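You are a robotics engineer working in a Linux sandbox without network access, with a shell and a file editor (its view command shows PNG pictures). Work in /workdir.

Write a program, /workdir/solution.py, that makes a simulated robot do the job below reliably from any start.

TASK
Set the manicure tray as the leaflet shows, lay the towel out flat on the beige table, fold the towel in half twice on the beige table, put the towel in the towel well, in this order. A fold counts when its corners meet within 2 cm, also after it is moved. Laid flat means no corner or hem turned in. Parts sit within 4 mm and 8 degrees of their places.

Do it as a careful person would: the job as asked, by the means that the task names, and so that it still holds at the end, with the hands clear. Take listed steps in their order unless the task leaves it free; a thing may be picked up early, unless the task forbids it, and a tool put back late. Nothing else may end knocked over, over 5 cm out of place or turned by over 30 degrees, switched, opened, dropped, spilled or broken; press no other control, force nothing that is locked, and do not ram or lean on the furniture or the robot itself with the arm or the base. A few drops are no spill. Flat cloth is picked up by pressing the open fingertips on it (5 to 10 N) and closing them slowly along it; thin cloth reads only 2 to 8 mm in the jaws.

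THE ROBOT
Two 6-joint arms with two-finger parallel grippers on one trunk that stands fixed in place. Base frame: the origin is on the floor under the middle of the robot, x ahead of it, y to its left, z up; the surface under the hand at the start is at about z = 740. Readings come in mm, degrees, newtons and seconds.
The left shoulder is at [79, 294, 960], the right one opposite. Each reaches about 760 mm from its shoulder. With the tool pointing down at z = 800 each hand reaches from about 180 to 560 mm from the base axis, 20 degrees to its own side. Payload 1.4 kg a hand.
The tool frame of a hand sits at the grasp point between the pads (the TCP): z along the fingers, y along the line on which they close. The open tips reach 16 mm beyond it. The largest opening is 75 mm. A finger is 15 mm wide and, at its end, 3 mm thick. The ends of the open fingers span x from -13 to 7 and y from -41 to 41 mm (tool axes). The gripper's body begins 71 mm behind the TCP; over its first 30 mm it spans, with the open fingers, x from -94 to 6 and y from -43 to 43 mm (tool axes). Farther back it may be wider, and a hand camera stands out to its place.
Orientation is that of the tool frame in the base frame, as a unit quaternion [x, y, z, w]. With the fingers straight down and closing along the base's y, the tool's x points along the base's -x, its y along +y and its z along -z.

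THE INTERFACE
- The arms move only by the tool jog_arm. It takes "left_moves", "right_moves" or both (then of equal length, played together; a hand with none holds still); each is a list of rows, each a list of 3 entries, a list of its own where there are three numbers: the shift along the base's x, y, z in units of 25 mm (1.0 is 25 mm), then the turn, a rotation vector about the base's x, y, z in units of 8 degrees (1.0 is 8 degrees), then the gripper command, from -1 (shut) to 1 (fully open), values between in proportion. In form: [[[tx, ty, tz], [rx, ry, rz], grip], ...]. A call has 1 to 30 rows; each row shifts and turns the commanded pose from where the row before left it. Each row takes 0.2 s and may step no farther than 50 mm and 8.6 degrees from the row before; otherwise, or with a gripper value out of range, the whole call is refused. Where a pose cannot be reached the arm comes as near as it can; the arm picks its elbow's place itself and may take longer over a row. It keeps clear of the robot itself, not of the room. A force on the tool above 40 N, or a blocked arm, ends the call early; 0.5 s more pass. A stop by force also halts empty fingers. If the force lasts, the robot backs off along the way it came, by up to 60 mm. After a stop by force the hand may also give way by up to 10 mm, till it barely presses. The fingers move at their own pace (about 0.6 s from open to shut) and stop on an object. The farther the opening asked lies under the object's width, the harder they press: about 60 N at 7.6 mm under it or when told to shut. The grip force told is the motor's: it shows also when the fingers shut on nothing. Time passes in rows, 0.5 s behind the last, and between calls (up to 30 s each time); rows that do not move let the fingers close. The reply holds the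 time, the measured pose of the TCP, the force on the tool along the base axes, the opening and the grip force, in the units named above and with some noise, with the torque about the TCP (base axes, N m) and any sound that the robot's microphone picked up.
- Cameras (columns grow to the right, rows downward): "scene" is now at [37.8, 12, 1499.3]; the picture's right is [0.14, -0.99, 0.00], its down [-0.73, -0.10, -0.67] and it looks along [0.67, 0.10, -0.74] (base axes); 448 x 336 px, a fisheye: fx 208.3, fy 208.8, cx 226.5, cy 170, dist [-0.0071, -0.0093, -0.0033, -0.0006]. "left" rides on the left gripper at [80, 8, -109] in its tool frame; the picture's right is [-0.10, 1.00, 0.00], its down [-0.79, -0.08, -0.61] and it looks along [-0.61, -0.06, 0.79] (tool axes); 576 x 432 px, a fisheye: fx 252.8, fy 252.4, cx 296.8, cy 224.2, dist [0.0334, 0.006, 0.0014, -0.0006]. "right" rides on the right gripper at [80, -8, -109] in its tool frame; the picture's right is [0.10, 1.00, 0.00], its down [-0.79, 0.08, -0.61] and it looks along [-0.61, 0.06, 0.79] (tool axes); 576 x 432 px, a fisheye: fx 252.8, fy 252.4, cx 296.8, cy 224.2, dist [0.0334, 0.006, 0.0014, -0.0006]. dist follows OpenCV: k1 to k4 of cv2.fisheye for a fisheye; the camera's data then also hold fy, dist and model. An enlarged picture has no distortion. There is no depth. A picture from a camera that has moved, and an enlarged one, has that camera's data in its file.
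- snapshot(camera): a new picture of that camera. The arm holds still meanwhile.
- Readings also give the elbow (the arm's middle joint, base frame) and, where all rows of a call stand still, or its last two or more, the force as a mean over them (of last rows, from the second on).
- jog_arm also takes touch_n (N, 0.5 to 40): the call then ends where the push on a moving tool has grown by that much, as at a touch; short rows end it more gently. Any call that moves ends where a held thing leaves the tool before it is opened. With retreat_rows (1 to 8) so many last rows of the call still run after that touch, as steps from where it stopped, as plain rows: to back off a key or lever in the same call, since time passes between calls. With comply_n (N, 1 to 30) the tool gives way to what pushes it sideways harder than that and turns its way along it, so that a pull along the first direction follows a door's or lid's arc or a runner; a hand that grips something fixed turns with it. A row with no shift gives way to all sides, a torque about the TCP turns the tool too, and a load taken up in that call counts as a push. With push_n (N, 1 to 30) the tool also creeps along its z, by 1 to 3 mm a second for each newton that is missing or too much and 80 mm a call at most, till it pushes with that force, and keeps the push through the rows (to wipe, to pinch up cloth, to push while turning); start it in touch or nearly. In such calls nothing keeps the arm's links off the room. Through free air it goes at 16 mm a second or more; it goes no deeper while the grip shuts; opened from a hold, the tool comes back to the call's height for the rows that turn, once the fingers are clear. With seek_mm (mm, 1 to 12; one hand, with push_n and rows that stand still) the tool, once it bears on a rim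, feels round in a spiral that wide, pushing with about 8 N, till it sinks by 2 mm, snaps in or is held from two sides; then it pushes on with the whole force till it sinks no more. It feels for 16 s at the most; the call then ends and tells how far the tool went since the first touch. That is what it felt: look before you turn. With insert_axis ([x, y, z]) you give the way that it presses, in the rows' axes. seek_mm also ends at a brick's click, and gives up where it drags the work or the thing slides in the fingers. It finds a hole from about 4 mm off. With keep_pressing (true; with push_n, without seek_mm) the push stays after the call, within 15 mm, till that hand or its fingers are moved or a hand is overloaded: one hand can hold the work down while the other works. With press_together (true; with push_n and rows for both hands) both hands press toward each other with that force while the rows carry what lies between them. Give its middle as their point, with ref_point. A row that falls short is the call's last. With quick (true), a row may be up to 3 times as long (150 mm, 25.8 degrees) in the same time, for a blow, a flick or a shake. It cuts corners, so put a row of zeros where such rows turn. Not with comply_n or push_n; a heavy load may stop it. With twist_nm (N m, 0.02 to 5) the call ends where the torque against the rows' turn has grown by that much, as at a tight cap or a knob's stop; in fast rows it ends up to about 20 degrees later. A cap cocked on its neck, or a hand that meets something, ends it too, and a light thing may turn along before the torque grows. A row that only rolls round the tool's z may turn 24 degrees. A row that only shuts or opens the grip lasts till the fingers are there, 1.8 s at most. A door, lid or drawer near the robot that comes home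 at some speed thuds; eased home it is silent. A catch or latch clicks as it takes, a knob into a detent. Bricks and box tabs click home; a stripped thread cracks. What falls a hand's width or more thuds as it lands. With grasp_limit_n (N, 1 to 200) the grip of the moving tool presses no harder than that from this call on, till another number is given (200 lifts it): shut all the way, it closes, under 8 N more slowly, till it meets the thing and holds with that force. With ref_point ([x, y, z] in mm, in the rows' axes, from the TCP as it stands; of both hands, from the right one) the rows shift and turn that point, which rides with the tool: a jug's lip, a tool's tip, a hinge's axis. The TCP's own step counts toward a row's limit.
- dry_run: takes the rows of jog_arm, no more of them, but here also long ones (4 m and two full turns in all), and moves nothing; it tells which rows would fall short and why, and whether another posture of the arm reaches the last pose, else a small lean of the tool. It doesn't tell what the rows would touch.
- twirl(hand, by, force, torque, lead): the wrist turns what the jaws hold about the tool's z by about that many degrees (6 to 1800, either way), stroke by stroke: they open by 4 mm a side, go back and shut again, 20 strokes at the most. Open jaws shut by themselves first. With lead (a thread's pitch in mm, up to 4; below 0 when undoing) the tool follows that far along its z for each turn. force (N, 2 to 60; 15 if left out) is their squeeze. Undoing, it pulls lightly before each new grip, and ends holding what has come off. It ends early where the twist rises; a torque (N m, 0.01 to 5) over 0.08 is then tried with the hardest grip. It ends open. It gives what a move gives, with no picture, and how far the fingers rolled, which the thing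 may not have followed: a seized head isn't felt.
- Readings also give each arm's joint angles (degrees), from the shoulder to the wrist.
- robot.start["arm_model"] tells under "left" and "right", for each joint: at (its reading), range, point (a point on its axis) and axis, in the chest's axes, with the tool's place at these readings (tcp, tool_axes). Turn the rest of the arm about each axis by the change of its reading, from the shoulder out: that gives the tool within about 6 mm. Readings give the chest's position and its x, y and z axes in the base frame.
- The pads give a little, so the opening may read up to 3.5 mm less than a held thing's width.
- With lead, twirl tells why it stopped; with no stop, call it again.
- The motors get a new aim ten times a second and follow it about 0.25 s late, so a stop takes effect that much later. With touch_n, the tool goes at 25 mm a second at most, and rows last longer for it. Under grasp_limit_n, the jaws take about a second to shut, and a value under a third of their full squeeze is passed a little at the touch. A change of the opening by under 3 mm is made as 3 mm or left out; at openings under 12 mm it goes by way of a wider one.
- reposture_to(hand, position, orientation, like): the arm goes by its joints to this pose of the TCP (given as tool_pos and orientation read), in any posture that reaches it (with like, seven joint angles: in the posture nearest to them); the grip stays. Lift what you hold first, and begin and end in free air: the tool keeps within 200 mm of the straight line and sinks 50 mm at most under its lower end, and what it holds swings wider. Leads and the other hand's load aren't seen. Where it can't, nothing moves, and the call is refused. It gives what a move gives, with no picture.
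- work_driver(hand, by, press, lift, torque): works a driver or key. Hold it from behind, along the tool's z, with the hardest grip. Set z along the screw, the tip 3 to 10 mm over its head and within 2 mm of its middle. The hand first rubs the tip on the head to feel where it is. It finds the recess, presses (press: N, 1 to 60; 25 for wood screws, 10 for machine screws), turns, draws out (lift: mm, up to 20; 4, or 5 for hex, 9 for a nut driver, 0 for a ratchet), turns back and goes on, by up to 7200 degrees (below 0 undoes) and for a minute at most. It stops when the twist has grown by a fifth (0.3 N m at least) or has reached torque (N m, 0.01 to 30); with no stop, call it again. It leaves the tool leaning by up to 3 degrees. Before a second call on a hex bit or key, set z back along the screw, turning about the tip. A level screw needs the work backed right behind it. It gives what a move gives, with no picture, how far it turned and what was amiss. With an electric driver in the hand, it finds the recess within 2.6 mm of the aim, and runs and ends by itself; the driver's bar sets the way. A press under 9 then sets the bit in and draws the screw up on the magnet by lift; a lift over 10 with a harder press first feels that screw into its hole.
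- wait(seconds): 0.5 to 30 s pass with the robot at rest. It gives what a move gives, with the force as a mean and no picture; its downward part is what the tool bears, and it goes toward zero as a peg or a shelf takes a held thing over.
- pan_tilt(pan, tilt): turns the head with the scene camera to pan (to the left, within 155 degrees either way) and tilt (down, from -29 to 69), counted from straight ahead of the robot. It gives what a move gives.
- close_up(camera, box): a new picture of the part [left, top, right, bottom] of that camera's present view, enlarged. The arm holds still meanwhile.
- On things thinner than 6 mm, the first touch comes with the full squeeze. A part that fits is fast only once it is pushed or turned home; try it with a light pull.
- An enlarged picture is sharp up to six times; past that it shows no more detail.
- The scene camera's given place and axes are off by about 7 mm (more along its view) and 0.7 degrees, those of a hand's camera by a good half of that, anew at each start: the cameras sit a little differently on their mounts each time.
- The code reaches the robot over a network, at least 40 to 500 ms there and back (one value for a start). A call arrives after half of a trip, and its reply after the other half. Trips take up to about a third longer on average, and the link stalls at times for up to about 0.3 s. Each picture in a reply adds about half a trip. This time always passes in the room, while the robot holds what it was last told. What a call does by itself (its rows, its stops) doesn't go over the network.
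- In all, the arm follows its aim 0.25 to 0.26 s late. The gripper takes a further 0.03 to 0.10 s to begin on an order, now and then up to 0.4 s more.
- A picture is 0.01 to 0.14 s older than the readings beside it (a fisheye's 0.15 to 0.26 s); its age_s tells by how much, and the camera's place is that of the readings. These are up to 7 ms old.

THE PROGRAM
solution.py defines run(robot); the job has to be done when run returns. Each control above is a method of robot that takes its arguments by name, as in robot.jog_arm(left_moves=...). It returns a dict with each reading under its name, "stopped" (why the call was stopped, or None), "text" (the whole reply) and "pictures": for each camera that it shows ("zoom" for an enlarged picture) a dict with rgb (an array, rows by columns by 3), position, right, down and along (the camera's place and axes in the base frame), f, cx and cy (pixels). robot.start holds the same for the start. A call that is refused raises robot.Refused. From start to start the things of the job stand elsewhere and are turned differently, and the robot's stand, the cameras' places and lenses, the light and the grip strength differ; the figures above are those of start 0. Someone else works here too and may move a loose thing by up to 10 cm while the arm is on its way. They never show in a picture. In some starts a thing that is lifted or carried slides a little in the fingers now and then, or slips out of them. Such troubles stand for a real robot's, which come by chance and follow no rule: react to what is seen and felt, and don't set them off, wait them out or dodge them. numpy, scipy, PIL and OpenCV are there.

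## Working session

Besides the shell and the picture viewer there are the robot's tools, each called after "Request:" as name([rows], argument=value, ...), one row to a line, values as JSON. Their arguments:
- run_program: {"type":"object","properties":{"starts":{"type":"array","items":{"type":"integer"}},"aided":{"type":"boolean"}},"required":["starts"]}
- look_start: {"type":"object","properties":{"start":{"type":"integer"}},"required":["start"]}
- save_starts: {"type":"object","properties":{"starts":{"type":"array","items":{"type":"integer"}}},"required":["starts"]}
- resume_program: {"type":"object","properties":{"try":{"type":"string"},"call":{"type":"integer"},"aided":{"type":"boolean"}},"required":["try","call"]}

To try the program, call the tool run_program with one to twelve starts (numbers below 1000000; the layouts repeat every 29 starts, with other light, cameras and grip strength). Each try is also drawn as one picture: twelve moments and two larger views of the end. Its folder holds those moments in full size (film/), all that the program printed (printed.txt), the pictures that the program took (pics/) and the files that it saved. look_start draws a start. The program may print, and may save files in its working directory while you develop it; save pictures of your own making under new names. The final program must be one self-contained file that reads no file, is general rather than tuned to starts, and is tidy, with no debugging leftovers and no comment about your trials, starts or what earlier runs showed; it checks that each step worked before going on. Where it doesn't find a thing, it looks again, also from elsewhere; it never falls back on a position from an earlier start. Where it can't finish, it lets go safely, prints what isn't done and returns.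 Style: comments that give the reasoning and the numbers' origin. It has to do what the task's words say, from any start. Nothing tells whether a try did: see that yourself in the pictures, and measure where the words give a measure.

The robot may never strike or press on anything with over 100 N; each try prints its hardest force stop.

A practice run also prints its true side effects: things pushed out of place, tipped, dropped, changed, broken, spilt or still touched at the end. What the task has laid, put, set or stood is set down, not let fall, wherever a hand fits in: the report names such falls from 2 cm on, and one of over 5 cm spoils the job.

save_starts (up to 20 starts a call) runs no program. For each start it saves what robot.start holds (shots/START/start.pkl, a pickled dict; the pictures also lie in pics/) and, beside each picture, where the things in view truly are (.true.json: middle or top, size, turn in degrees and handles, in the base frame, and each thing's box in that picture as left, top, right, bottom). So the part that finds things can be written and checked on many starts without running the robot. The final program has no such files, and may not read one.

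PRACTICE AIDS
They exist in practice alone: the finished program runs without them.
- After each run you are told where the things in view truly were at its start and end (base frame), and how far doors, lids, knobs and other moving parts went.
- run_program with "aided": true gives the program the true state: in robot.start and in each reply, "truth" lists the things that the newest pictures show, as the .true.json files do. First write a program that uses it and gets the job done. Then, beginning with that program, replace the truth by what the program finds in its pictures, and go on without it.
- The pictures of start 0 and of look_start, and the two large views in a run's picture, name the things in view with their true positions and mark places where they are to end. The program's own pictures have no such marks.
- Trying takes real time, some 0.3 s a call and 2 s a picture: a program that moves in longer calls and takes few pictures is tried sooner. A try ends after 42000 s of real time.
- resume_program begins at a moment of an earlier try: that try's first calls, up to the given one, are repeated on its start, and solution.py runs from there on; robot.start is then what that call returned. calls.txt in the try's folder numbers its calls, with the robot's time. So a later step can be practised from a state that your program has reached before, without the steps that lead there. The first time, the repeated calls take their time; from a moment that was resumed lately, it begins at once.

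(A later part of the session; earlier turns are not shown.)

```bash
cd /workdir && cat src/c_edges.py src/d_tray.py src/f_room.py
```

```text
def log_colour(rgb):
    """In log colour a change of light or of colour cast is only an offset."""
    return np.log(np.asarray(rgb, np.float32) + 6.0)


def sample(image, px):
    px = np.asarray(px, np.float32)
    flat = px.reshape(-1, 2)
    pad = -len(flat) % 256                     # cv2.remap takes no very long rows
    grid = np.vstack([flat, np.zeros((pad, 2), np.float32)]).reshape(-1, 256, 2)
    out = cv2.remap(image, grid, None, cv2.INTER_LINEAR, borderMode=cv2.BORDER_REPLICATE)
    return out.reshape(len(flat) + pad, -1)[:len(flat)].reshape(px.shape[:-1] + image.shape[2:])


def edge_normals(view, X, along, out):
    """Pixels and outward unit normals of edge points (all in the camera's axes)."""
    px = view.pixels(X)
    t = view.pixels(X + 0.3 * along) - px
    n = np.stack([t[:, 1], -t[:, 0]], 1)
    n /= np.linalg.norm(n, axis=1, keepdims=True) + 1e-9
    side = ((view.pixels(X + 0.3 * out) - px) * n).sum(1)
    return px, n * np.where(side < 0, -1, 1)[:, None]


def profiles(image, px, n, reach, step=0.5):
    """Colour along each normal, averaged over three lines side by side."""
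    s = np.arange(-reach, reach + 0.01, step)
    t = np.stack([-n[:, 1], n[:, 0]], 1)
    line = px[:, None] + s[None, :, None] * n[:, None]
    return s, sum(sample(image, line + k * t[:, None]) for k in (-1.0, 0.0, 1.0)) / 3


def best_peaks(s, score):
    """Place (finer than a step) and height of each row's highest inner peak."""
    peak = (score[:, 1:-1] >= score[:, :-2]) & (score[:, 1:-1] > score[:, 2:])
    k = np.where(peak, score[:, 1:-1], -1).argmax(1) + 1
    i = np.arange(len(k))
    a, b, c = score[i, k - 1], score[i, k], score[i, k + 1]
    shift = np.clip(0.5 * (a - c) / np.minimum(a - 2 * b + c, -1e-9), -0.5, 0.5)
    return s[k] + shift * (s[1] - s[0]), np.where(peak[i, k - 1], b, 0.0)


def robust_step(J, r, w, prior_info, prior_off, scale):
    """Gauss-Newton step with Cauchy weights, so that stray edges count little."""
    d = np.zeros(J.shape[1])
    for k in range(6):
        e = r - J @ d
        c = scale * (2.0 if k < 2 else 1.0)
        ww = w / (1 + (e / c) ** 2) ** 2
        H = J.T @ (J * ww[:, None])
        d = np.linalg.solve(H + prior_info, J.T @ (ww * r) - prior_info @ prior_off)
    return d, H, r - J @ d


def pose_jacobian(view, X, n, centre):
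    """Change of the edges along their normals for a small shift and a turn about centre."""
    px = view.pixels(X)
    g = np.stack([((view.pixels(X + 0.05 * e) - px) * n).sum(1) / 0.05 for e in np.eye(3)], 1)
    return np.hstack([g, np.cross(X - centre, g)])


# The tray in its own axes (origin on the table under its middle, the holes
# toward +y), measured in rectified close-ups: x, y, half width, half length
# (None for a round hole). Which part goes where is the leaflet's "from above".
TRAY_HALF = np.array([115.0, 155.0])
TRAY_TOP, TRAY_FLOOR = 24.0, 6.0
WELL_CENTRE, WELL_HALF = np.array([0.0, -62.0]), np.array([109.0, 87.0])
HOLES = {
    "lotion": (-82.0, 122.0, 19.0, None), "cleanser": (-18.0, 122.0, 16.0, None),
    "block": (38.0, 122.0, 13.7, 13.7), "file": (90.0, 122.0, 9.2, 3.2),
    "cup": (-76.0, 60.0, 24.5, None), "jar": (-10.0, 60.0, 21.0, None),
    "pot": (46.0, 60.0, 14.8, None), "pusher": (94.0, 60.0, 7.0, None)}


def outline(x, y, a, b, gap=4.0):
    """Points on a circle or a rectangle, with their outward directions."""
    if b is None:
        t = np.linspace(0, 2 * np.pi, int(2 * np.pi * a / gap) + 6, endpoint=False)
        n = np.stack([np.cos(t), np.sin(t)], 1)
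        return np.array([x, y]) + a * n, n
    pts, out = [], []
    for nx, ny in ((1, 0), (-1, 0), (0, 1), (0, -1)):
        half = b if nx else a
        k = int(2 * half / gap) + 1
        s = (np.arange(k) + 0.5) / k * 2 * (half - 1) - (half - 1)
        pts.append(np.array([x + nx * a, y + ny * b]) + s[:, None] * [abs(ny), abs(nx)])
        out.append(np.tile([nx, ny], (k, 1)))
    return np.vstack(pts), np.vstack(out).astype(float)


def tray_edges(eye, filled=()):
    """Edge points of the tray seen from eye (tray axes), outward directions, and
    whether each is on the outside (wood against table) or a rim (dark against lit)."""
    shapes = [outline(*h) for name, h in HOLES.items() if name not in filled]
    shapes.append(outline(*WELL_CENTRE, *WELL_HALF, gap=8.0))
    rims = sum(len(p) for p, _ in shapes)
    shapes.append(outline(0.0, 0.0, *TRAY_HALF, gap=8.0))
    p, n = np.vstack([p for p, _ in shapes]), np.vstack([n for _, n in shapes])
    outside = np.arange(len(p)) >= rims
    wall_in_view = outside & (((eye[:2] - p) * n).sum(1) > 0)
    return np.c_[p, np.where(wall_in_view, 0.0, TRAY_TOP)], np.c_[n, np.zeros(len(n))], outside


def warmth(log_rgb):
    return log_rgb[..., 0] - log_rgb[..., 2]


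class TrayFit:
    """Pose of the tray in a camera's axes (X = R @ P + t), fitted to its edges."""

    def __init__(self, view, R, t, filled=()):
        self.view, self.R, self.t, self.filled = view, R, t, filled
        self.image = cv2.GaussianBlur(log_colour(view.rgb), (0, 0), 0.6)
        top = np.array([[x, y, TRAY_TOP] for x in range(-100, 101, 10) for y in (-110, -60, -10, 92)])
        px = view.pixels(top @ R.T + t)
        colours = sample(self.image, px[view.inside(px)]) if view.inside(px).any() else np.zeros((1, 3))
        self.wood = np.percentile(warmth(colours), 70)
        self.share, self.count, self.info, self.rms = 0.0, 0, np.zeros((6, 6)), 9.0

    def _edges(self):
        P, N, outside = tray_edges(-self.R.T @ self.t, self.filled)
        X = P @ self.R.T + self.t
        px, n = edge_normals(self.view, X, np.cross(N, UP) @ self.R.T, N @ self.R.T)
        ok = self.view.inside(px, 4) & (X[:, 2] > 0.45 * np.linalg.norm(X, axis=1))
        return P[ok], X[ok], px[ok], n[ok], outside[ok]

    def _scores(self, px, n, outside, reach, width=2):
        s, c = profiles(self.image, px, n, reach + width * 0.5 + 0.5)
        inner, outer = c[:, :-2 * width], c[:, 2 * width:]
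        d = outer - inner
        wood_in = warmth(inner) > self.wood - 0.27
        wood_out = warmth(outer) > self.wood - 0.27
        lit = outer.mean(2) > 3.6
        # Steps of plain brightness: those of its logarithm peak on an edge's dark side.
        light = np.exp(c.mean(2))
        step = (light[:, 2 * width:] - light[:, :-2 * width]) / light.mean(1, keepdims=True)
        rim = step * (wood_in & wood_out & lit)
        side = np.minimum(-1.5 * warmth(d), 1.0) * (wood_in & lit & (np.abs(outer[..., 1] - outer[..., 0] + 0.1) < 0.25))
        return s[width:-width], np.where(outside[:, None], side, rim), wood_in | wood_out

    def search(self, degrees):
        """Coarse start: try turns of the camera, which is what the arm's readings miss most."""
        P, X, px, n, outside = self._edges()
        if len(P) < 30:
            return self
        blur = cv2.GaussianBlur(self.image, (0, 0), 2.0 * self.view.f[0] / 250)
        wood = cv2.erode((warmth(self.image) > self.wood - 0.45).astype(np.float32), np.ones((5, 5)))
        maps = [blur.mean(2), -1.5 * warmth(blur)]
        grad = [np.dstack([cv2.Sobel(m, cv2.CV_32F, 1, 0), cv2.Sobel(m, cv2.CV_32F, 0, 1)]) for m in maps]
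        grad[0] *= wood[..., None]
        steps = np.arange(-degrees, degrees + 0.1, 0.75)
        best = -1e9
        for roll in np.arange(-degrees, degrees + 0.1, 2.0):
            turns = np.array([rz(roll) @ rx(a) @ ry(b) for a in steps for b in steps])
            q = self.view.pixels(np.einsum("kij,nj->kni", turns, X[::2]))
            g = np.where(outside[::2, None], sample(grad[1], q), sample(grad[0], q))
            score = (np.clip((g * n[::2]).sum(2), -0.1, 0.4) * self.view.inside(q)).sum(1)
            if score.max() > best:
                best, turn = score.max(), turns[score.argmax()]
        self.R, self.t = turn @ self.R, turn @ self.t
        return self

    def refine(self, reaches=(9, 6, 4, 3, 2, 2)):
        # The prior is weak (30 mm, 6 degrees); it only holds what the edges leave open.
        prior = np.diag([1 / 30.0 ** 2] * 3 + [1 / 0.1 ** 2] * 3)
        moved = np.zeros(6)
        for reach in reaches:
            P, X, px, n, outside = self._edges()
            if len(P) < 30:
                return self
            s, score, woody = self._scores(px, n, outside, reach)
            off, strength = best_peaks(s, score * np.exp(-0.3 * (s / reach) ** 2))
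            ok = strength > 0.07
            if ok.sum() < 25:
                return self
            J = pose_jacobian(self.view, X, n, np.zeros(3))
            w = np.clip(strength[ok] / 0.25, 0, 1) * np.where(outside[ok], 0.5, 1.0)
            d, H, e = robust_step(J[ok], off[ok], w, prior, moved, max(1.0, reach / 2))
            moved += d
            self.R, self.t = rot(d[3:]) @ self.R, rot(d[3:]) @ self.t + d[:3]
        good = np.abs(e) < 1.0
        self.count, self.info = int(good.sum()), H
        self.share = self.count / max(1, woody.any(1).sum())
        self.rms = float(np.sqrt(np.mean(e[good] ** 2))) if good.any() else 9.0
        self.found = (P[ok], px[ok] + off[ok, None] * n[ok], n[ok], e, outside[ok])
        return self


def hand_shape():
    """Spheres (x, y, z, radius; tool axes) over the shut gripper, and how each moves as it opens.

    A finger is a wedge: its back edge slants to x = -94 and it thickens from 3 to 33 mm."""
    spheres = []
    for z, back in ((16, -9), (8, -14), (-1, -21), (-10, -30), (-19, -40), (-28, -52), (-37, -70), (-46, -94), (-57, -94)):
        for x in np.linspace(back, 6, int((6 - back) / 13) + 2):
            spheres += [(x, side * y, z, 0, side) for y in (0, 3 + 0.4 * (16 - z)) for side in (-0.5, 0.5)]
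    spheres = [(x, 2 * y, z, r, side) for x, y, z, r, side in spheres]
    spheres += [(x, y, -73, 14, 0) for x in (-82, -56, -30, -6) for y in (-33, -11, 11, 33)]       # rail
    spheres += [(-44, 0, z, 31, 0) for z in (-100, -130, -160)] + [(-82, 0, -100, 18, 0)]          # motors
    spheres += [(x, 0, -124, 12, 0) for x in (10, 35, 60)] + [(88, y, -120, 17, 0) for y in (-8, 8)]  # camera
    return np.array(spheres, float)


HAND_SHAPE = hand_shape()


def arm_shape(arm, q, opening):
    """Centres and radii of spheres over the hand, what it carries, and the arm's links."""
    p, R, (shoulder, elbow, joint, wrist) = forward(arm.hand, q, links=True)
    own = np.vstack([HAND_SHAPE[:, :3] + HAND_SHAPE[:, 4:] * [0, opening, 0], arm.load[:, :3]])
    outward = (rz(q[0]) @ ry(q[1] + q[2] + q[3]))[:, 0]
    links = [wrist + 35 * outward, wrist + 62 * outward, joint, joint + 45 * outward, (shoulder + elbow) / 2]
    links += [elbow + (joint - elbow) * t for t in (0.0, 0.2, 0.4, 0.6, 0.8)]
    centres = np.vstack([own @ R.T + p, links]) @ arm.foot[0].T + arm.foot[1]
    return centres, np.r_[HAND_SHAPE[:, 3], arm.load[:, 3], 36, 36, 44, 36, 44, 52, 48, 44, 42, 42]


class Solid:
    """A box, or a cylinder about its own z, that the arms keep clear of."""

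    def __init__(self, centre, R, half, cylinder=False):
        self.centre, self.R, self.half, self.cylinder = np.array(centre, float), R, np.array(half, float), cylinder

    def distance(self, points):
        d = np.abs((points - self.centre) @ self.R)
        if self.cylinder:
            d = np.stack([np.hypot(d[..., 0], d[..., 1]) - self.half[0], d[..., 2] - self.half[2]], -1)
        else:
            d = d - self.half
        return np.linalg.norm(np.maximum(d, 0), axis=-1) + np.minimum(d.max(-1), 0)


def upright_box(low, high):
    return Solid((np.array(low) + high) / 2, np.eye(3), (np.array(high) - low) / 2)


class Room:
    """What stands around the arms, and ways between it."""

    def __init__(self):
        # The robot's own beam, arm feet and mast, as far as its self-check keeps a hand off them.
        self.solids = {"beam": upright_box([-100, -440, 760], [150, 440, 848]),
                       "mast": Solid([10, 0, 1200], np.eye(3), [55, 55, 400], True)}
        for hand, side in SIDE.items():
            self.solids[hand + " foot"] = Solid([60, 300 * side, 920], np.eye(3), [55, 55, 75], True)

    def gaps(self, arm, joints, opening, skip=(), floor=TABLE_Z):
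        """For each set of joint angles the least distance to anything.

        The fingertips have to work near the table, so there the gap counts from their
        own level: it is only asked that the rest of the hand stays higher up."""
        shapes = [arm_shape(arm, q, opening) for q in joints]
        centres, radii = np.array([c for c, _ in shapes]), shapes[0][1]
        slack = np.zeros(len(radii))
        slack[:len(HAND_SHAPE)] = np.clip(HAND_SHAPE[:, 2] + 40, 0, 56) * 0.5
        slack[len(HAND_SHAPE):len(HAND_SHAPE) + len(arm.load)] = 30
        gaps = (centres[..., 2] - radii + slack).min(1) - floor
        middles = centres[:, :len(HAND_SHAPE)].mean(1)
        for name, solid in self.solids.items():
            if name not in skip:
                # The whole hand lies within 170 mm of its middle; farther things can only meet the links.
                near = solid.distance(middles) < 230
                gaps = np.minimum(gaps, (solid.distance(centres[:, -10:]) - radii[-10:]).min(1))
                if near.any():
                    gaps[near] = np.minimum(gaps[near], (solid.distance(centres[near]) - radii).min(1))
        return gaps

    def route(self, arm, goal, opening, start=None, skip=()):
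        """Corners in joint space of a short way to goal that keeps 25 mm off things where it can."""
        start = arm.joints() if start is None else start
        ends = self.gaps(arm, [start, goal], opening, skip)
        ends_p = np.array([arm.forward(q)[0] for q in (start, goal)])

        def clear(corners):
            joints = arm.curve(corners, 25.0, start)
            away = np.linalg.norm(np.array([arm.forward(q)[0] for q in joints])[:, None] - ends_p, axis=2)
            need = np.minimum(25.0, (np.minimum(ends, 12.0) - 3.0 + 0.1 * away).min(1))
            return (self.gaps(arm, joints, opening, skip) >= need).all()

        def raised(q, mm):
            p, R = arm.forward(q)
            for lean in (0, 15, 30):
                heading = rz(arm.heading(p))
                up = arm.inverse(p + mm * UP, heading @ ry(-lean) @ heading.T @ R)
                if arm.margin(up) > 2:
                    return up
            return q

        rng = np.random.default_rng(0)
        ways = [[]] + [[raised((start + goal) / 2, mm)] for mm in (40, 90)]
        ways += [[raised(start, mm), raised(goal, mm)] for mm in (50, 100, 160)]
        for k in range(60):
            via = (start + goal) / 2 + rng.normal(0, 0.3 + k / 60, 6) * [20, 20, 20, 25, 20, 40] - [0, 12, 0, 0, 0, 0]
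            if arm.margin(via) > 2:
                ways += [[via], [raised(start, 70), via, raised(goal, 70)]]
        for way in ways:
            if clear(way + [goal]):
                return way + [goal]
        raise Trouble("no clear way for the %s arm" % arm.hand)

    def travel(self, arm, goal, opening=None, step=35.0, skip=()):
        widest = max(arm.opening, opening or 0.0)
        arm.swing(self.route(arm, goal, widest, skip=skip), opening, step)
```

```bash
cd /workdir && cat src/g_rig.py
```

```text
def tray_pose(place):
    """Axes and origin of the tray from its x, y and turn."""
    return rz(place[2]), np.array([place[0], place[1], TABLE_Z])


def fit_tray(view, place, filled=(), search=0.0):
    R, p = tray_pose(place)
    fit = TrayFit(view, view.R.T @ R, view.R.T @ (p - view.p), filled)
    return (fit.search(search) if search else fit).refine()


def tray_place(fit):
    """The x, y and turn of the tray that a fit stands for."""
    R, p = fit.view.R @ fit.R, fit.view.p + fit.view.R @ fit.t
    return np.array([p[0], p[1], math.degrees(math.atan2(R[1, 0], R[0, 0]))])


class Plan:
    """A picture redrawn from straight above, true for things at height z."""

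    def __init__(self, view, low, high, z, mm=1.0):
        self.low, self.mm = np.array(low, float), mm
        x, y = np.meshgrid(np.arange(low[0], high[0], mm), np.arange(low[1], high[1], mm))
        self.xy = np.dstack([x, y])
        px = view.project(np.dstack([x, y, np.full_like(x, z)]))
        self.seen = view.inside(px)
        self.rgb = cv2.remap(view.rgb, px.astype(np.float32), None, cv2.INTER_LINEAR)

    def to_mm(self, px):
        return self.low + np.asarray(px, float) * self.mm

    def to_px(self, xy):
        return (np.asarray(xy, float)[..., :2] - self.low) / self.mm


class Rig:
    """Both arms and the head camera, brought to one frame by pictures of the tray."""

    def __init__(self, robot):
        self.robot = robot
        self.arms = {hand: Arm(robot, hand) for hand in SIDE}
        self.head_fix = np.zeros(3), np.eye(3)
        self.tray = None
        self.wide = None
        self.room = Room()
        self.front = self.side = None

    def rest_joints(self, hand):
        """Raised and drawn back, where the arm hides nothing from the head camera."""
        return np.array([0.0, -45.0, 5.0, -35.0, 0.0, 0.0])

    def _head_view(self, pic):
        view = View(pic)
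        view.p, view.R = view.p + view.R @ self.head_fix[0], view.R @ self.head_fix[1]
        return view

    def overview(self):
        self.wide = self._head_view(self.robot.snapshot(camera="scene")["pictures"]["scene"])
        return self.wide

    def close_view(self, points, border=4):
        box = box_around(self.wide, points, border, 74)
        return self._head_view(self.robot.close_up(camera="scene", box=box)["pictures"]["zoom"])

    def table_colour(self):
        """Log colour of the bare table: the commonest colour in front of the robot."""
        plan = Plan(self.wide, (270, -600), (600, 400), TABLE_Z, 6.0)
        colours = log_colour(plan.rgb[plan.seen])
        chroma = colours[:, :2] - colours[:, 1:]
        near = np.linalg.norm(chroma[::10, None] - chroma[None], axis=2) < 0.05
        return np.median(colours[near[near.sum(1).argmax()]], 0)

    def tray_corners(self, place=None):
        R, p = tray_pose(self.tray if place is None else place)
        return np.array([[a * TRAY_HALF[0], b * TRAY_HALF[1], TRAY_TOP]
                         for a, b in ((-1, -1), (1, -1), (1, 1), (-1, 1))]) @ R.T + p

    def find_tray(self, filled=()):
        """Finds the tray anywhere on the table from the head; returns its fit."""
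        self.overview()
        plan = Plan(self.wide, (150, -500), (800, 450), TABLE_Z + TRAY_TOP, 4.0)
        c = log_colour(plan.rgb) - self.table_colour()
        # Wood is 0.33 warmer than the table; everything else here is cooler or far redder.
        wood = (np.abs(warmth(c) - 0.42) < 0.25) & (np.abs(c[..., 0] - c[..., 1] - 0.15) < 0.2)
        wood = wood.astype(np.float32)
        grid = np.dstack(np.meshgrid(np.arange(-55, 56), np.arange(-55, 56))) * plan.mm
        best = -1e9
        for turn in range(0, 180, 3):
            beyond = (np.abs(grid @ rz(turn)[:2, :2]) - TRAY_HALF).max(2)
            score = cv2.filter2D(wood, -1, (beyond < 0) - 1.0 * ((beyond > 4) & (beyond < 24)))
            if score.max() > best:
                best = score.max()
                place = np.r_[plan.to_mm(np.unravel_index(score.argmax(), score.shape)[::-1]), turn]
        view = self.close_view(self.tray_corners(place))
        fits = [fit_tray(view, place + [0, 0, flip + d], filled).refine((14, 9, 6, 4, 3, 2, 2))
                for flip in (0, 180) for d in (-3, 0, 3)]
        fit = max(fits, key=lambda f: f.count)
        if fit.share < 0.55 or fit.count < 180:
            raise Trouble("the tray is not in view")
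        return fit

    def find_table(self):
        """Finds the table's front and left edges, and with them the wall and the window sill.

        The wall stands 15 mm behind the left edge; the sill juts out by 50 mm."""
        view = self.close_view(np.array([[150.0, 100.0, TABLE_Z], [150.0, 620.0, TABLE_Z], [750.0, 620.0, TABLE_Z]]))
        plan = Plan(view, (100, 100), (760, 680), TABLE_Z, 2.0)
        c = cv2.GaussianBlur(log_colour(plan.rgb), (0, 0), 0.8) - self.table_colour()
        # Wall and floor are grey, which is 0.3 cooler than the table; the table's rim is darker wood.
        top = (np.abs(warmth(c)) < 0.16) & (np.abs(c[..., 0] - c[..., 1]) < 0.1) & (c.mean(2) > -1.2) & plan.seen
        count, labels, stats, _ = cv2.connectedComponentsWithStats(cv2.morphologyEx(top.astype(np.uint8), cv2.MORPH_OPEN, np.ones((5, 5))))
        if count < 2:
            raise Trouble("the table is not in view")
        top = labels == 1 + stats[1:, cv2.CC_STAT_AREA].argmax()
        x, y = plan.xy[..., 0], plan.xy[..., 1]
        lefts, fronts = np.where(top, y, 0).max(0), np.where(top, x, 999).min(1)
        side = np.median(lefts[(x[0] > 300) & (x[0] < 700)])
        self.front = float(np.percentile(fronts[(y[:, 0] > 150) & (y[:, 0] < side - 20)], 35)) + 4
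        self.side = float(np.percentile(lefts[(x[0] > self.front + 30) & (x[0] < 650)], 25)) - 4
        self.room.solids["wall"] = upright_box([-600, self.side + 12, 0], [1500, self.side + 500, 2500])
        self.room.solids["sill"] = upright_box([-600, self.side - 38, 985], [self.front + 200, self.side + 500, 1035])

    def set_tray(self, place):
        self.tray = place
        R, p = tray_pose(place)
        self.room.solids["tray"] = Solid(p, R, np.r_[TRAY_HALF, TRAY_TOP])

    def survey_poses(self, hand):
        """Varied poses, well above everything, from which the hand camera sees the tray."""
        rng, side, found = np.random.default_rng(0), SIDE[hand], []
        for _ in range(900):
            p = np.array([rng.uniform(230, 480), self.tray[1] + side * rng.uniform(-40, 260), rng.uniform(915, 960)])
            heading = math.degrees(math.atan2(p[1] - 300 * side, p[0] - 60))
            R = tool_R(heading, rng.uniform(-15, 30), rng.uniform(-20, 20)) @ rz(rng.uniform(-90, 90))
            mount_p, mount_R = self.arms[hand].mount
            eye = p + R @ mount_p
            seen = (self.tray_corners() - eye) @ R @ mount_R
            # In the camera's axes the gripper hides what lies below the picture's middle.
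            across, down = np.degrees(np.arctan2(seen[:, :2], seen[:, 2:])).T
            if (reach_margin(hand, p, R) > 6 and eye[2] > 960 and max(eye[1], p[1], (p - R @ TCP_FROM_WRIST)[1]) < 300 and np.abs(across).max() < 62
                    and down.min() > -52 and down.mean() < -8):
                found.append(inverse(hand, p, R))
        if len(found) < 12:
            raise Trouble("the tray cannot be seen from the %s hand" % hand)
        found, chosen = np.array(found), [0]
        scaled = found / found.std(0)
        while len(chosen) < 12:
            chosen.append(int(np.linalg.norm(scaled[:, None] - scaled[chosen], axis=2).min(1).argmax()))
        tour, left = [self.arms[hand].joints()], [found[i] for i in chosen]
        while left:
            tour.append(left.pop(int(np.argmin([np.linalg.norm(q - tour[-1]) for q in left]))))
        return tour[1:]

    def _solve(self, samples):
        """Least squares for the tray's place and both arms' corrections."""
        hands, n = list(SIDE), len(CORRECTION_START)

        def misfit(x):
            tray_R, tray_p = tray_pose(x[:3])
            out = [(x[:3] - self.tray) / [15.0, 15.0, 1.5]]
            fixes = {hand: x[3 + i * n:3 + (i + 1) * n] for i, hand in enumerate(hands)}
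            feet = {hand: footing(hand, fixes[hand]) for hand in hands}
            out += [(fix - CORRECTION_START) / CORRECTION_SPREAD for fix in fixes.values()]
            for hand, q, lean, fit_R, fit_t in samples:
                p, R = forward(hand, corrected_joints(q, lean, fixes[hand]))
                foot_R, foot_t = feet[hand]
                p, R = foot_R @ p + foot_t, foot_R @ R
                mount_p, mount_R = self.arms[hand].camera_in_tool(fixes[hand])
                seen_R = tray_R @ fit_R.T @ mount_R.T
                seen_p = tray_p - tray_R @ fit_R.T @ fit_t - seen_R @ mount_p
                # One picture tells the tool's pose to about 0.6 mm and 0.12 degrees.
                turn = seen_R @ R.T
                out += [(p - seen_p) / 0.6, np.degrees((turn - turn.T)[[2, 0, 1], [1, 2, 0]] / 2) / 0.12]
            return np.concatenate(out)

        start = np.concatenate([self.tray] + [self.arms[hand].fix for hand in hands])
        result = optimize.least_squares(misfit, start, loss="soft_l1", f_scale=2.0, max_nfev=25, x_scale="jac")
        self.tray = result.x[:3]
        for i, hand in enumerate(hands):
            self.arms[hand].set_fix(result.x[3 + i * n:3 + (i + 1) * n])
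        return 0.6 * np.linalg.norm(result.fun[3 + 2 * n:].reshape(-1, 6)[:, :3], axis=1)

    def _fix_head(self, fit):
        """Shifts and turns the head camera on its mount so that it sees the tray where it is."""
        view = fit.view
        R, p = tray_pose(self.tray)
        given_R, given_t = view.R.T @ R, view.R.T @ (p - view.p)
        turn = rotvec(fit.R @ given_R.T)
        seen = np.r_[fit.t - rot(turn) @ given_t, turn]
        # The mount is off by about 7 mm and 0.7 degrees; edges err together, hence the 0.1.
        prior = np.diag([1 / 7.0 ** 2] * 3 + [1 / 0.012 ** 2] * 3)
        d = np.linalg.solve(0.1 * fit.info + prior, 0.1 * fit.info @ seen)
        shift, turn = -rot(d[3:]).T @ d[:3], rot(d[3:]).T
        self.head_fix = self.head_fix[0] + self.head_fix[1] @ shift, self.head_fix[1] @ turn

    def go_rest(self, hand):
        self.room.travel(self.arms[hand], self.rest_joints(hand), step=45.0)

    def calibrate(self):
        self.robot.pan_tilt(pan=0, tilt=60)
        for hand in SIDE:
            self.go_rest(hand)
        for _ in range(3):
            before = self.tray = tray_place(self.find_tray())
            samples = []
            for hand, arm in self.arms.items():
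                for q in self.survey_poses(hand):
                    arm.swing([q])
                    arm.jaws(75, rows=2)
                    fit = fit_tray(arm.look(), before, search=7.0)
                    if fit.share > 0.65 and fit.count > 170:
                        samples.append((hand, arm.q, arm.lean, fit.R, fit.t))
                self.go_rest(hand)
            fit = self.find_tray()
            moved = np.abs(wrap(tray_place(fit) - before)) > [3.0, 3.0, 0.7]
            enough = all(sum(s[0] == hand for s in samples) >= 6 for hand in SIDE)
            if enough and not moved.any():
                misses = self._solve(samples)
                self.samples = samples
                self._fix_head(fit)
                print("DBG calib", len(samples), np.round(misses, 1), self.tray, before)
                self.overview()
                self.set_tray(self.tray)
                self.find_table()
                return
        raise Trouble("the cameras could not be set against the tray")
```

```bash
cd /workdir && cat src/m_cloth.py src/n_towel.py tools/dev.py tools/devcloth.py exp11.py tools/build.py tools/mock.py tools/common.py
```

```text
CLOTH_Z = TABLE_Z + 4.0                         # the top of one layer
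HOLD = np.array([0.0, 0.0, 13.0])               # where pinched cloth leaves the fingers (tool axes)


def at(xy, z):
    return np.array([xy[0], xy[1], z], float)


def direction(v):
    return math.degrees(math.atan2(v[1], v[0]))


class ClothHands:
    """Pinching, carrying and letting go of cloth with one hand or both."""

    def __init__(self, rig):
        self.rig, self.room = rig, rig.room

    def _penalties(self, arm, joints, opening, fence=None):
        """Cost of coming near things, joint limits, or a fence (point, normal) between the hands."""
        gaps = self.room.gaps(arm, joints, opening)
        if fence is not None:
            shapes = (arm_shape(arm, q, opening) for q in joints)
            gaps = np.minimum(gaps, [((c - fence[0]) @ fence[1] - r).min() + 5 for c, r in shapes])
        margins = np.array([arm.margin(q) for q in joints])
        cost = 0.04 * np.clip(25 - gaps, 0, None) ** 2 + 0.15 * np.clip(10 - margins, 0, None) ** 2
        return np.where(gaps > 6, cost, np.inf)

    def plan_pinch(self, arm, xy, closing, opening, fence=None):
        """A pose with both fingertips on the table at xy; closing gives a cost for each way to close."""
        found = []
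        for yaw in range(-180, 180, 10):
            for pitch in (-30, -20, -10, 0, 10, 20, 30, 40, 50):
                R = tool_R(yaw, pitch)
                p = at(xy, CLOTH_Z - 1) - R @ [np.clip(0.6 * pitch, -9, 6), 0, TIP]
                q, above = arm.inverse(p, R), arm.inverse(p + 45 * UP, R)
                if arm.margin(q) > 3 and arm.margin(above) > 1:
                    found.append((q, above, (p, R), closing(yaw + 90) + 0.012 * pitch ** 2 * (1.5 if pitch < 0 else 1)))
        if found:
            cost = np.array([f[3] for f in found]) + sum(
                self._penalties(arm, [f[k] for f in found], opening, fence) / 2 for k in (0, 1))
            if np.isfinite(cost.min()):
                return found[cost.argmin()][2], cost.min()
        return None, np.inf

    def hover(self, arm, pose, opening):
        p, R = pose
        self.room.travel(arm, arm.inverse(p + 45 * UP, R), opening)

    def pinch(self, arm, pose, opening, force=5.0):
        """From the hover: presses the open tips on the cloth and closes them slowly."""
        p, R = pose
        arm.through([(p + 12 * UP, R)], step=12.0)
        arm.settle(p + 12 * UP, R, mm=2.0, tries=2)
        way = arm.commands(arm.solve(line([arm.pose(), pose], 4.0)))
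        push = arm.pressing([0, 0, -force])
        closing = [grip_for(mm) for mm in np.arange(opening - 5, 4, -5)] + [-1.0] * 3
        drive({arm: (way + [way[-1] + push / 2] + [way[-1] + push] * (2 + len(closing)),
                     [grip_for(opening)] * (3 + len(way)) + closing)}, grasp_limit_n=200)
        return arm.opening

    def holding(self, arm):
        p, R = arm.pose()
        return p + R @ HOLD

    def plan_carry(self, arm, points, fences=None, last=None):
        """Tool axes for each point of a way, changing as little as reach and room allow."""
        layers = [([arm.joints()], [arm.pose()[1]], np.zeros(1), None)]
        for k, point in enumerate(points):
            options = []
            for pitch in (-20, -10, 0, 12, 25, 38, 50, 62, 75, 90):
                for roll in (-30, -15, 0, 15, 30):
                    for spin in range(-108, 109, 18):
                        R = tool_R(arm.heading(point), pitch, roll) @ rz(spin)
                        q = arm.inverse(point - R @ HOLD, R)
                        if arm.margin(q) > 3:
                            options.append((q, R))
            if not options:
                raise Trouble("the cloth cannot be carried so far")
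            joints, axes = zip(*options)
            cost = self._penalties(arm, joints, 10.0, fences and fences[k])
            if last is not None and k == len(points) - 1:
                cost = cost + np.array([last(R) for R in axes])
            change = np.array(joints)[:, None] - np.array(layers[-1][0])
            turn = np.degrees(np.arccos(np.clip((np.einsum("aij,bij->ab", axes, layers[-1][1]) - 1) / 2, -1, 1)))
            total = layers[-1][2] + 0.004 * turn ** 2 + 0.001 * (change ** 2).sum(2)
            layers.append((joints, axes, total.min(1) + cost, total.argmin(1)))
        if not np.isfinite(layers[-1][2].min()):
            raise Trouble("no clear way to carry the cloth")
        k, chosen = layers[-1][2].argmin(), []
        for _, axes, _, back in layers[:0:-1]:
            chosen.insert(0, axes[k])
            k = back[k]
        return chosen

    def carry(self, ways, step=20.0, last=None, still=2):
        """Takes the held cloth through points, {arm: points}, the hands in step with each other."""
        starts = {arm: self.holding(arm) for arm in ways}
        points = {arm: np.vstack([starts[arm], way]) for arm, way in ways.items()}
        length = np.max([np.linalg.norm(np.diff(p, axis=0), axis=1) for p in points.values()], 0)
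        marks = np.concatenate([[0.0]] + [k + np.linspace(0, 1, int(mm / 110) + 2)[1:] for k, mm in enumerate(length)])
        points = {arm: np.array([np.interp(marks, np.arange(len(p)), c) for c in p.T]).T for arm, p in points.items()}
        axes = {}
        for arm, own in points.items():
            fences = [[((a + b) / 2, unit(at(a - b, 0))) for a, b in zip(own[1:], other[1:])]
                      for hand, other in points.items() if hand is not arm]
            axes[arm] = [arm.pose()[1]] + self.plan_carry(arm, own[1:], fences[0] if fences else None, last and last[arm])
        rows = np.max([[max(mm / step, deg / 6.0, 0.5) for mm, deg in map(pose_gap, list(zip(points[arm], axes[arm]))[:-1],
                                                                       list(zip(points[arm], axes[arm]))[1:])] for arm in ways], 0)
        ends = np.r_[0, np.cumsum(rows)]
        # Speed rises over the first three rows and falls over the last three, so that the cloth swings little.
        count = int(ends[-1]) + 4
        speed = np.minimum(1, np.minimum(np.arange(count) + 1, count - np.arange(count)) / 4)
        times = np.interp(np.cumsum(speed) / speed.sum() * ends[-1], ends, np.arange(len(ends)))
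        plans = {}
        for arm in ways:
            keys = list(zip(points[arm], axes[arm]))
            poses = [between(keys[k], keys[k + 1], t - k) for t in times for k in [min(int(t), len(keys) - 2)]]
            commands = arm.commands(arm.solve([(p - R @ HOLD, R) for p, R in poses]))
            plans[arm] = commands + commands[-1:] * still, [arm.grip] * (count + still)
        drive(plans)

    def let_go(self, ways, opening=22.0):
        """Opens and draws the fingers off along the table, {arm: shift}, which wipes a corner flat."""
        plans = {}
        for arm, shift in ways.items():
            p, R = arm.pose()
            offsets = [at(shift, 0) * t for t in (0, 0, 0, 0.25, 0.5, 0.75, 1)] + [at(shift, z) for z in (8, 20, 35, 50)]
            joints = [arm.inverse(p + d, R) for d in offsets]
            joints = [q if arm.margin(q) > 0 else None for q in joints]
            for k, q in enumerate(joints):
                joints[k] = q if q is not None else joints[k - 1] if k else arm.joints()
            plans[arm] = arm.commands(joints), [grip_for(opening)] * len(joints)
        drive(plans)


TOWEL_LONG, TOWEL_SHORT = 335.0, 240.0


class Outline:
    """The towel's outline on the table, in mm, with its pointed places."""

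    def __init__(self, points):
        self.points = points                    # 1 mm apart, anticlockwise
        self.area = abs(cv2.contourArea(points.astype(np.float32)))
        self.middle = points.mean(0)

    def angles(self, span):
        """The inner angle at each point between the points span mm before and after it."""
        back, on = np.roll(self.points, span, 0) - self.points, np.roll(self.points, -span, 0) - self.points
        return np.degrees(np.arctan2(on[:, 0] * back[:, 1] - on[:, 1] * back[:, 0], (on * back).sum(1))) % 360

    def tips(self):
        """Pointed places: where, the way inward, and the inner angles close up and at 30 mm."""
        near, far = self.angles(10), self.angles(30)
        sharp = self.angles(6) + near + self.angles(18)
        out = []
        for k in np.nonzero((sharp == ndimage.minimum_filter1d(sharp, 41, mode="wrap")) & (near < 140))[0]:
            ends = self.points[[k - 25, (k + 25) % len(self.points)]] - self.points[k]
            out.append((self.points[k], unit(unit(ends[0]) + unit(ends[1])), near[k], far[k]))
        return out


class Towel:
    def __init__(self, rig):
        self.rig, self.hands = rig, ClothHands(rig)
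        self.left, self.right = rig.arms["left"], rig.arms["right"]

    def purple(self, rgb):
        c = log_colour(rgb) - self.rig.table_colour()
        return np.minimum(c[..., 2] - c[..., 1], 3 * (c[..., 0] - c[..., 1]) + 0.3)

    def look(self):
        rig = self.rig
        for hand in SIDE:
            rig.go_rest(hand)
        plan = Plan(rig.overview(), (100, -700), (950, 640), CLOTH_Z, 4.0)
        rough = self._largest(plan, 0.3)
        low, high = rough.min(0) - 25, rough.max(0) + 25
        view = rig.close_view(np.array([[x, y, CLOTH_Z] for x in (low[0], high[0]) for y in (low[1], high[1])]), 0)
        self.plan = Plan(view, low, high, CLOTH_Z - 1, 0.7)
        ring = self._largest(self.plan, None)
        along = np.r_[0, np.cumsum(np.linalg.norm(np.diff(np.vstack([ring, ring[:1]]), axis=0), axis=1))]
        s = np.arange(0, along[-1], 1.0)
        return Outline(np.array([np.interp(s, along[:-1], c, period=along[-1]) for c in ring.T]).T)

    def _largest(self, plan, level):
        score = cv2.GaussianBlur(self.purple(plan.rgb) * plan.seen, (0, 0), 0.8)
        if level is None:
            level = 0.5 * np.median(score[score > 0.3])
        rings = cv2.findContours((score > level).astype(np.uint8), cv2.RETR_EXTERNAL, cv2.CHAIN_APPROX_NONE)[0]
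        ring = max(rings, key=cv2.contourArea, default=None)
        if ring is None or cv2.contourArea(ring) * plan.mm ** 2 < 4000:
            raise Trouble("the towel is not in view")
        ring = ring[:, 0] if cv2.contourArea(ring, oriented=True) > 0 else ring[::-1, 0]
        return ndimage.gaussian_filter1d(plan.to_mm(ring), 1.2, axis=0, mode="wrap")

    def home(self):
        """Where the near right corner of the flat towel belongs: between the tray and the table's edge."""
        tray = self.rig.tray_corners()[:, 1].max()
        return np.array([max(self.rig.front + 25, 235), tray + np.clip((self.rig.side - tray - TOWEL_SHORT) * 0.4, 15, 40)])


# ---- development only
import pickle, base64, sys
np.set_printoptions(precision=1, suppress=True, linewidth=170)
class Counted:
    def __init__(s, robot, n=0):
        s._r = robot; s.n = n; s.start = robot.start; s.Refused = robot.Refused; s.truth = {}; s.t=0
        s._note(robot.start)
    def _note(s, r):
        for t in (r.get('truth') or []): s.truth[t['name']] = t
        s.t = r.get('time_s', s.t)
    def __getattr__(s, name):
        if name.startswith('_'): raise AttributeError(name)
        def f(**kw):
            s.n += 1
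            r = getattr(s._r, name)(**kw); s._note(r); s.last = r
            return r
        return f
class _P(pickle.Pickler):
    def persistent_id(s, o): return 'robot' if isinstance(o, Counted) else None
    def reducer_override(s, o):
        if type(o).__module__ not in ('builtins', 'numpy') and not isinstance(o, type) and type(o).__name__ in globals() and hasattr(o, '__dict__'):
            return (str, ('',)) if False else NotImplemented
        return NotImplemented
def flat(o, memo):
    if isinstance(o, Counted): return ('@robot',)
    if id(o) in memo: return ('@ref', id(o))
    if type(o).__name__ in globals() and hasattr(o, '__dict__'):
        memo[id(o)] = o
        return ('@obj', type(o).__name__, id(o), {k: flat(v, memo) for k, v in o.__dict__.items()})
    if isinstance(o, dict): return {k: flat(v, memo) for k, v in o.items()}
    if isinstance(o, list): return [flat(v, memo) for v in o]
    if isinstance(o, tuple): return ('@tup', [flat(v, memo) for v in o])
    return o
def unflat(o, robot, memo):
    if isinstance(o, tuple):
        if o[0] == '@robot': return robot
        if o[0] == '@ref': return memo[o[1]]
        if o[0] == '@tup': return tuple(unflat(v, robot, memo) for v in o[1])
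        x = object.__new__(globals()[o[1]]); memo[o[2]] = x
        for k, v in o[3].items(): x.__dict__[k] = unflat(v, robot, memo)
        return x
    if isinstance(o, dict): return {k: unflat(v, robot, memo) for k, v in o.items()}
    if isinstance(o, list): return [unflat(v, robot, memo) for v in o]
    return o
def checkpoint(robot, name, obj):
    pickle.dump((robot.n, flat(obj, {})), open('ck_%s.pkl' % name, 'wb'))
    print('CK', name, 'call', robot.n, 't', robot.t)
def restore(robot):
    import zlib
    n, o = pickle.loads(zlib.decompress(base64.b64decode(STATE)))
    robot.n = n
    return unflat(o, robot, {})
_log = open('log.txt', 'w')
_print = print
def print(*a, **k):
    _print(*a, **k, file=_log); _log.flush()
def show(robot,rig,tag,zoom=True):
    rig.overview(); t=robot.truth['towel']; c=np.array(t['own_corners'])
    if zoom:
        m=np.array(t['centre'],float); rig.close_view(m+np.array([[-200,-200,0],[200,200,0],[-200,200,0],[200,-200,0]]))
    print(tag,'call',robot.n,'t',robot.t,c.astype(int).tolist(),'open',t['lies_open'],'top',t['top_z'],'sides',np.linalg.norm(c-np.roll(c,-1,0),axis=1).astype(int))
    return np.array([mine(rig,robot,p) for p in c])
def mine(rig,robot,p):
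    t=robot.truth['manicure tray']; return rz(rig.tray[2]-t['yaw'])@(np.array(p,float)-[t['centre'][0],t['centre'][1],0])+[rig.tray[0],rig.tray[1],0]
def P(*a): return np.array(a,float)
def pinch(a,xy,R,opening=38,force=5,z=757):
    g=np.r_[xy[:2],z+40]; g0=opening/37.5-1
    a.through([(g+[0,0,50],R),(g,R)],grip=g0); a.settle(g,R,mm=2,tries=2)
    a.through([(np.r_[g[:2],z],R)],step=8,still=1)
    base=a.q+a.lag; d=a.pressing([0,0,-force])
    a._send([base+d*.5,base+d,base+d]+[base+d]*10,[g0]*3+list(np.linspace(g0,-1,8))+[-1,-1]); print('pinch',a.pose()[0],a.force,a.opening)
def load_cal(robot):
    rig=Rig(robot)
    for l,r,fix,head,tray in CALS:
        if np.linalg.norm(np.r_[l,r]-np.r_[robot.start['left_tool_pos'],robot.start['right_tool_pos']])<3:
            for a,f in zip(rig.arms.values(),fix): a.set_fix(np.array(f))
            rig.head_fix=tuple(np.array(h) for h in head); robot.pan_tilt(pan=0,tilt=60)
            for h in SIDE: rig.go_rest(h)
            rig.overview(); rig.set_tray(np.array(tray)); rig.find_table(); return rig
    rig.calibrate(); checkpoint(robot,'cal',rig)
    pickle.dump((robot.start['left_tool_pos'],robot.start['right_tool_pos'],[a.fix for a in rig.arms.values()],rig.head_fix,rig.tray),open('cal.pkl','wb'))
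    return rig
_n=[0]
def seen(robot,T,tag,o=None):
    o=o or T.look(); t=robot.truth['towel']; c=np.array([mine(T.rig,robot,p) for p in t['own_corners']])
    print(tag,'call',robot.n,'t',int(robot.t),c.astype(int).tolist(),'open',t['lies_open'],'top',t['top_z'],'sides',np.linalg.norm(c-np.roll(c,-1,0),axis=1).astype(int),'area',int(o.area/100))
    im=T.plan.rgb.copy(); px=lambda p: tuple(T.plan.to_px(p).round().astype(int).tolist())
    for p,d,a,b in o.tips(): cv2.line(im,px(p-4*d),px(p-16*d),(255,255,0),2)
    for k,p in enumerate(c): cv2.circle(im,px(p),3+3*k,(255,0,0),1)
    im=np.ascontiguousarray(im.transpose(1,0,2)[::-1,::-1]); im=cv2.resize(im,None,fx=.7,fy=.7,interpolation=cv2.INTER_AREA); cv2.putText(im,tag,(3,14),0,.5,(255,255,255),1)
    _n[0]+=1; cv2.imwrite('t%02d.png'%_n[0],im[...,::-1]); pickle.dump((T.plan.rgb,T.plan.low,o.points,c),open('t%02d.pkl'%_n[0],'wb'))
    return o,c
def along(d): return lambda deg: 0.01*wrap(deg-direction(d),180)**2
def across(d): return lambda deg: 0.01*wrap(deg-direction(d)-90,180)**2
def level(R): return 0.03*math.degrees(math.asin(R[2,1]))**2+0.01*math.degrees(math.acos(-R[2,2]))**2
def inward(o,p):
    t=min(o.tips(),key=lambda t:np.linalg.norm(t[0]-p[:2]))
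    return t[1] if np.linalg.norm(t[0]-p[:2])<25 else unit(o.middle-p[:2])
def grab(H,a,xy,mode,op=36,fence=None):
    pose,cost=H.plan_pinch(a,xy,mode,op,fence)
    if pose is None: raise Trouble('no pinch pose')
    H.hover(a,pose,op); w=H.pinch(a,pose,op); print(' pinch',a.hand,xy,'cost %.0f yaw %.0f tilt %.0f'%(cost,direction(-pose[1][:,0]),math.degrees(math.acos(min(1,-pose[1][2,2])))),'->',w,a.force); return w
def rescue(T,e):
    print(' TROUBLE',e)
    for a in (T.left,T.right):
        p,R=a.pose()
        if p[2]<1150:
            a.jaws(40)
            try: a.through([(p+40*UP,R)])
            except Trouble: pass
def run(robot):
    robot=Counted(robot); rig=load_cal(robot); T=Towel(rig); H=T.hands; a,b=T.left,T.right
    h=T.home(); print('home',h,rig.front,rig.side); mid=h[1]+120
    for k,mode in enumerate((across,along,across,along)):
      try:
        o,c=seen(robot,T,'look%d'%k); d=inward(o,c[2]); xy=c[2][:2]+(30 if mode is along else 25)*d
        if H.plan_pinch(a,xy,mode(d),36)[0] is None:
            grab(H,a,o.middle,lambda d:0,50); H.carry({a:[at(o.middle,850),at(o.middle+[0,100],850),at(o.middle+[0,100],770)]}); H.let_go({a:P(0,0)},60)
            o,c=seen(robot,T,'moved'); d=inward(o,c[2]); xy=c[2][:2]+25*d
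        grab(H,a,xy,mode(d))
        F=P(h[0]+470,mid,1170)
        H.carry({a:[at(xy,800),at((xy+F[:2])/2,1050),F]},step=25,still=4)
        end=h+17
        H.carry({a:[at(end+[60,15],790),at(end,752)]},step=20,last={a:level})
        H.let_go({a:P(-18,-8)})
      except Trouble as e: rescue(T,e)
    seen(robot,T,'end')
import sys,glob,zlib,base64
# build.py experiment.py [checkpoint.pkl]
s=''.join(open(f).read() for f in sorted(glob.glob('/workdir/src/[a-y]_*.py')))+open('/workdir/tools/dev.py').read()
s+='\nSTATE=%r\n'%(base64.b64encode(zlib.compress(open(sys.argv[2],'rb').read())) if len(sys.argv)>2 else None)
s+=open(sys.argv[1]).read()
compile(s,'solution.py','exec')
open('/workdir/solution.py','w').write(s)
import symtable,builtins
top=symtable.symtable(s,'s','exec'); names={x.get_name() for x in top.get_symbols() if x.is_assigned() or x.is_imported() or x.is_namespace()}|set(dir(builtins))
def walk(t):
    for x in t.get_symbols():
        if x.is_global() and x.is_referenced() and x.get_name() not in names: print('UNDEFINED',x.get_name(),'in',t.get_name())
    for c in t.get_children(): walk(c)
walk(top)
# kinematic stand-in for smoke tests: python tools/mock.py START
import sys,os,pickle,runpy,numpy as np
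exec(open('/workdir/tools/common.py').read())
class Mock:
    class Refused(Exception): pass
    def __init__(s,n):
        s.start=pickle.load(open(f'/workdir/shots/{n}/start.pkl','rb')); s.start['truth']=list(truth(n).values()); s.t=0
        s.pose={h:(np.array(s.start[h+'_tool_pos']),Rotation.from_quat(s.start[h+'_orientation']).as_matrix()) for h in SIDE}; s.op={h:75. for h in SIDE}
    def rep(s):
        r=dict(s.start); r['time_s']=s.t
        for h in SIDE: r[h+'_tool_pos']=s.pose[h][0].tolist(); r[h+'_orientation']=Rotation.from_matrix(s.pose[h][1]).as_quat().tolist(); r[h+'_opening']=max(5.5,s.op[h])
        return r
    def jog_arm(s,**k):
        for h in SIDE:
            rows=k.get(h+'_moves') or []; assert len(rows)<=30
            for t,w,g in rows:
                assert np.linalg.norm(t)<=2 and np.linalg.norm(w)*8<=8.6 and -1<=g<=1
                p,R=s.pose[h]; s.pose[h]=(p+25*np.array(t),rot(np.radians(8*np.array(w)))@R); s.op[h]=(g+1)*37.5
        s.t+=.5+.2*max(len(k.get(h+'_moves') or []) for h in SIDE); return s.rep()
    def snapshot(s,camera): return dict(pictures={camera:s.start['pictures'][camera]})
    def close_up(s,camera,box):
        pic=s.start['pictures'][camera]; v=View(pic); m=[(box[0]+box[2])/2,(box[1]+box[3])/2]; z=v.rays(np.array(m)); x=unit(np.cross(v.R[:,1],z)); y=np.cross(z,x)
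        f=224/math.tan((box[2]-box[0])/2/v.f[0]); u,w=np.meshgrid(np.arange(448)-223.5,np.arange(448)-223.5)
        rgb=cv2.remap(v.rgb,v.project(v.p+u[...,None]*x+w[...,None]*y+f*z).astype(np.float32),None,cv2.INTER_CUBIC)
        return dict(pictures={'zoom':dict(rgb=rgb,position=v.p,right=x,down=y,along=z,f=f,cx=223.5,cy=223.5)})
    def __getattr__(s,n): return lambda **k: s.rep()
os.makedirs('/tmp/mock',exist_ok=True); os.chdir('/tmp/mock')
try: runpy.run_path('/workdir/solution.py')['run'](Mock(int(sys.argv[1])))
finally: print(open('log.txt').read()[-int(os.environ.get('N',2500)):])
import sys,pickle,json,glob,os
for f in sorted(glob.glob('/workdir/src/[a-y]_*.py')): exec(compile(open(f).read(),f,'exec'))
np.set_printoptions(precision=2,suppress=True,linewidth=170)
from PIL import Image
def loadpic(png):
    d=json.load(open(png[:-4]+'.json')); d['rgb']=np.array(Image.open(png).convert('RGB')); return d
def save(name,img): Image.fromarray(np.ascontiguousarray(img).astype(np.uint8)).save('/workdir/v/'+name+'.png')
def truth(s):
    th={}
    for c in ['scene','left','right']:
        for t in json.load(open(f'/workdir/shots/{s%29}/pics/000_{c}.true.json'))['things']: th[t['name']]=t
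    return th
def montage(ims,nc):
    h=max(i.shape[0] for i in ims); w=max(i.shape[1] for i in ims)
    W=np.zeros((h*((len(ims)+nc-1)//nc),w*nc,3),np.uint8)
    for k,i in enumerate(ims): W[h*(k//nc):h*(k//nc)+i.shape[0],w*(k%nc):w*(k%nc)+i.shape[1]]=i if i.ndim==3 else i[...,None]
    return W
```

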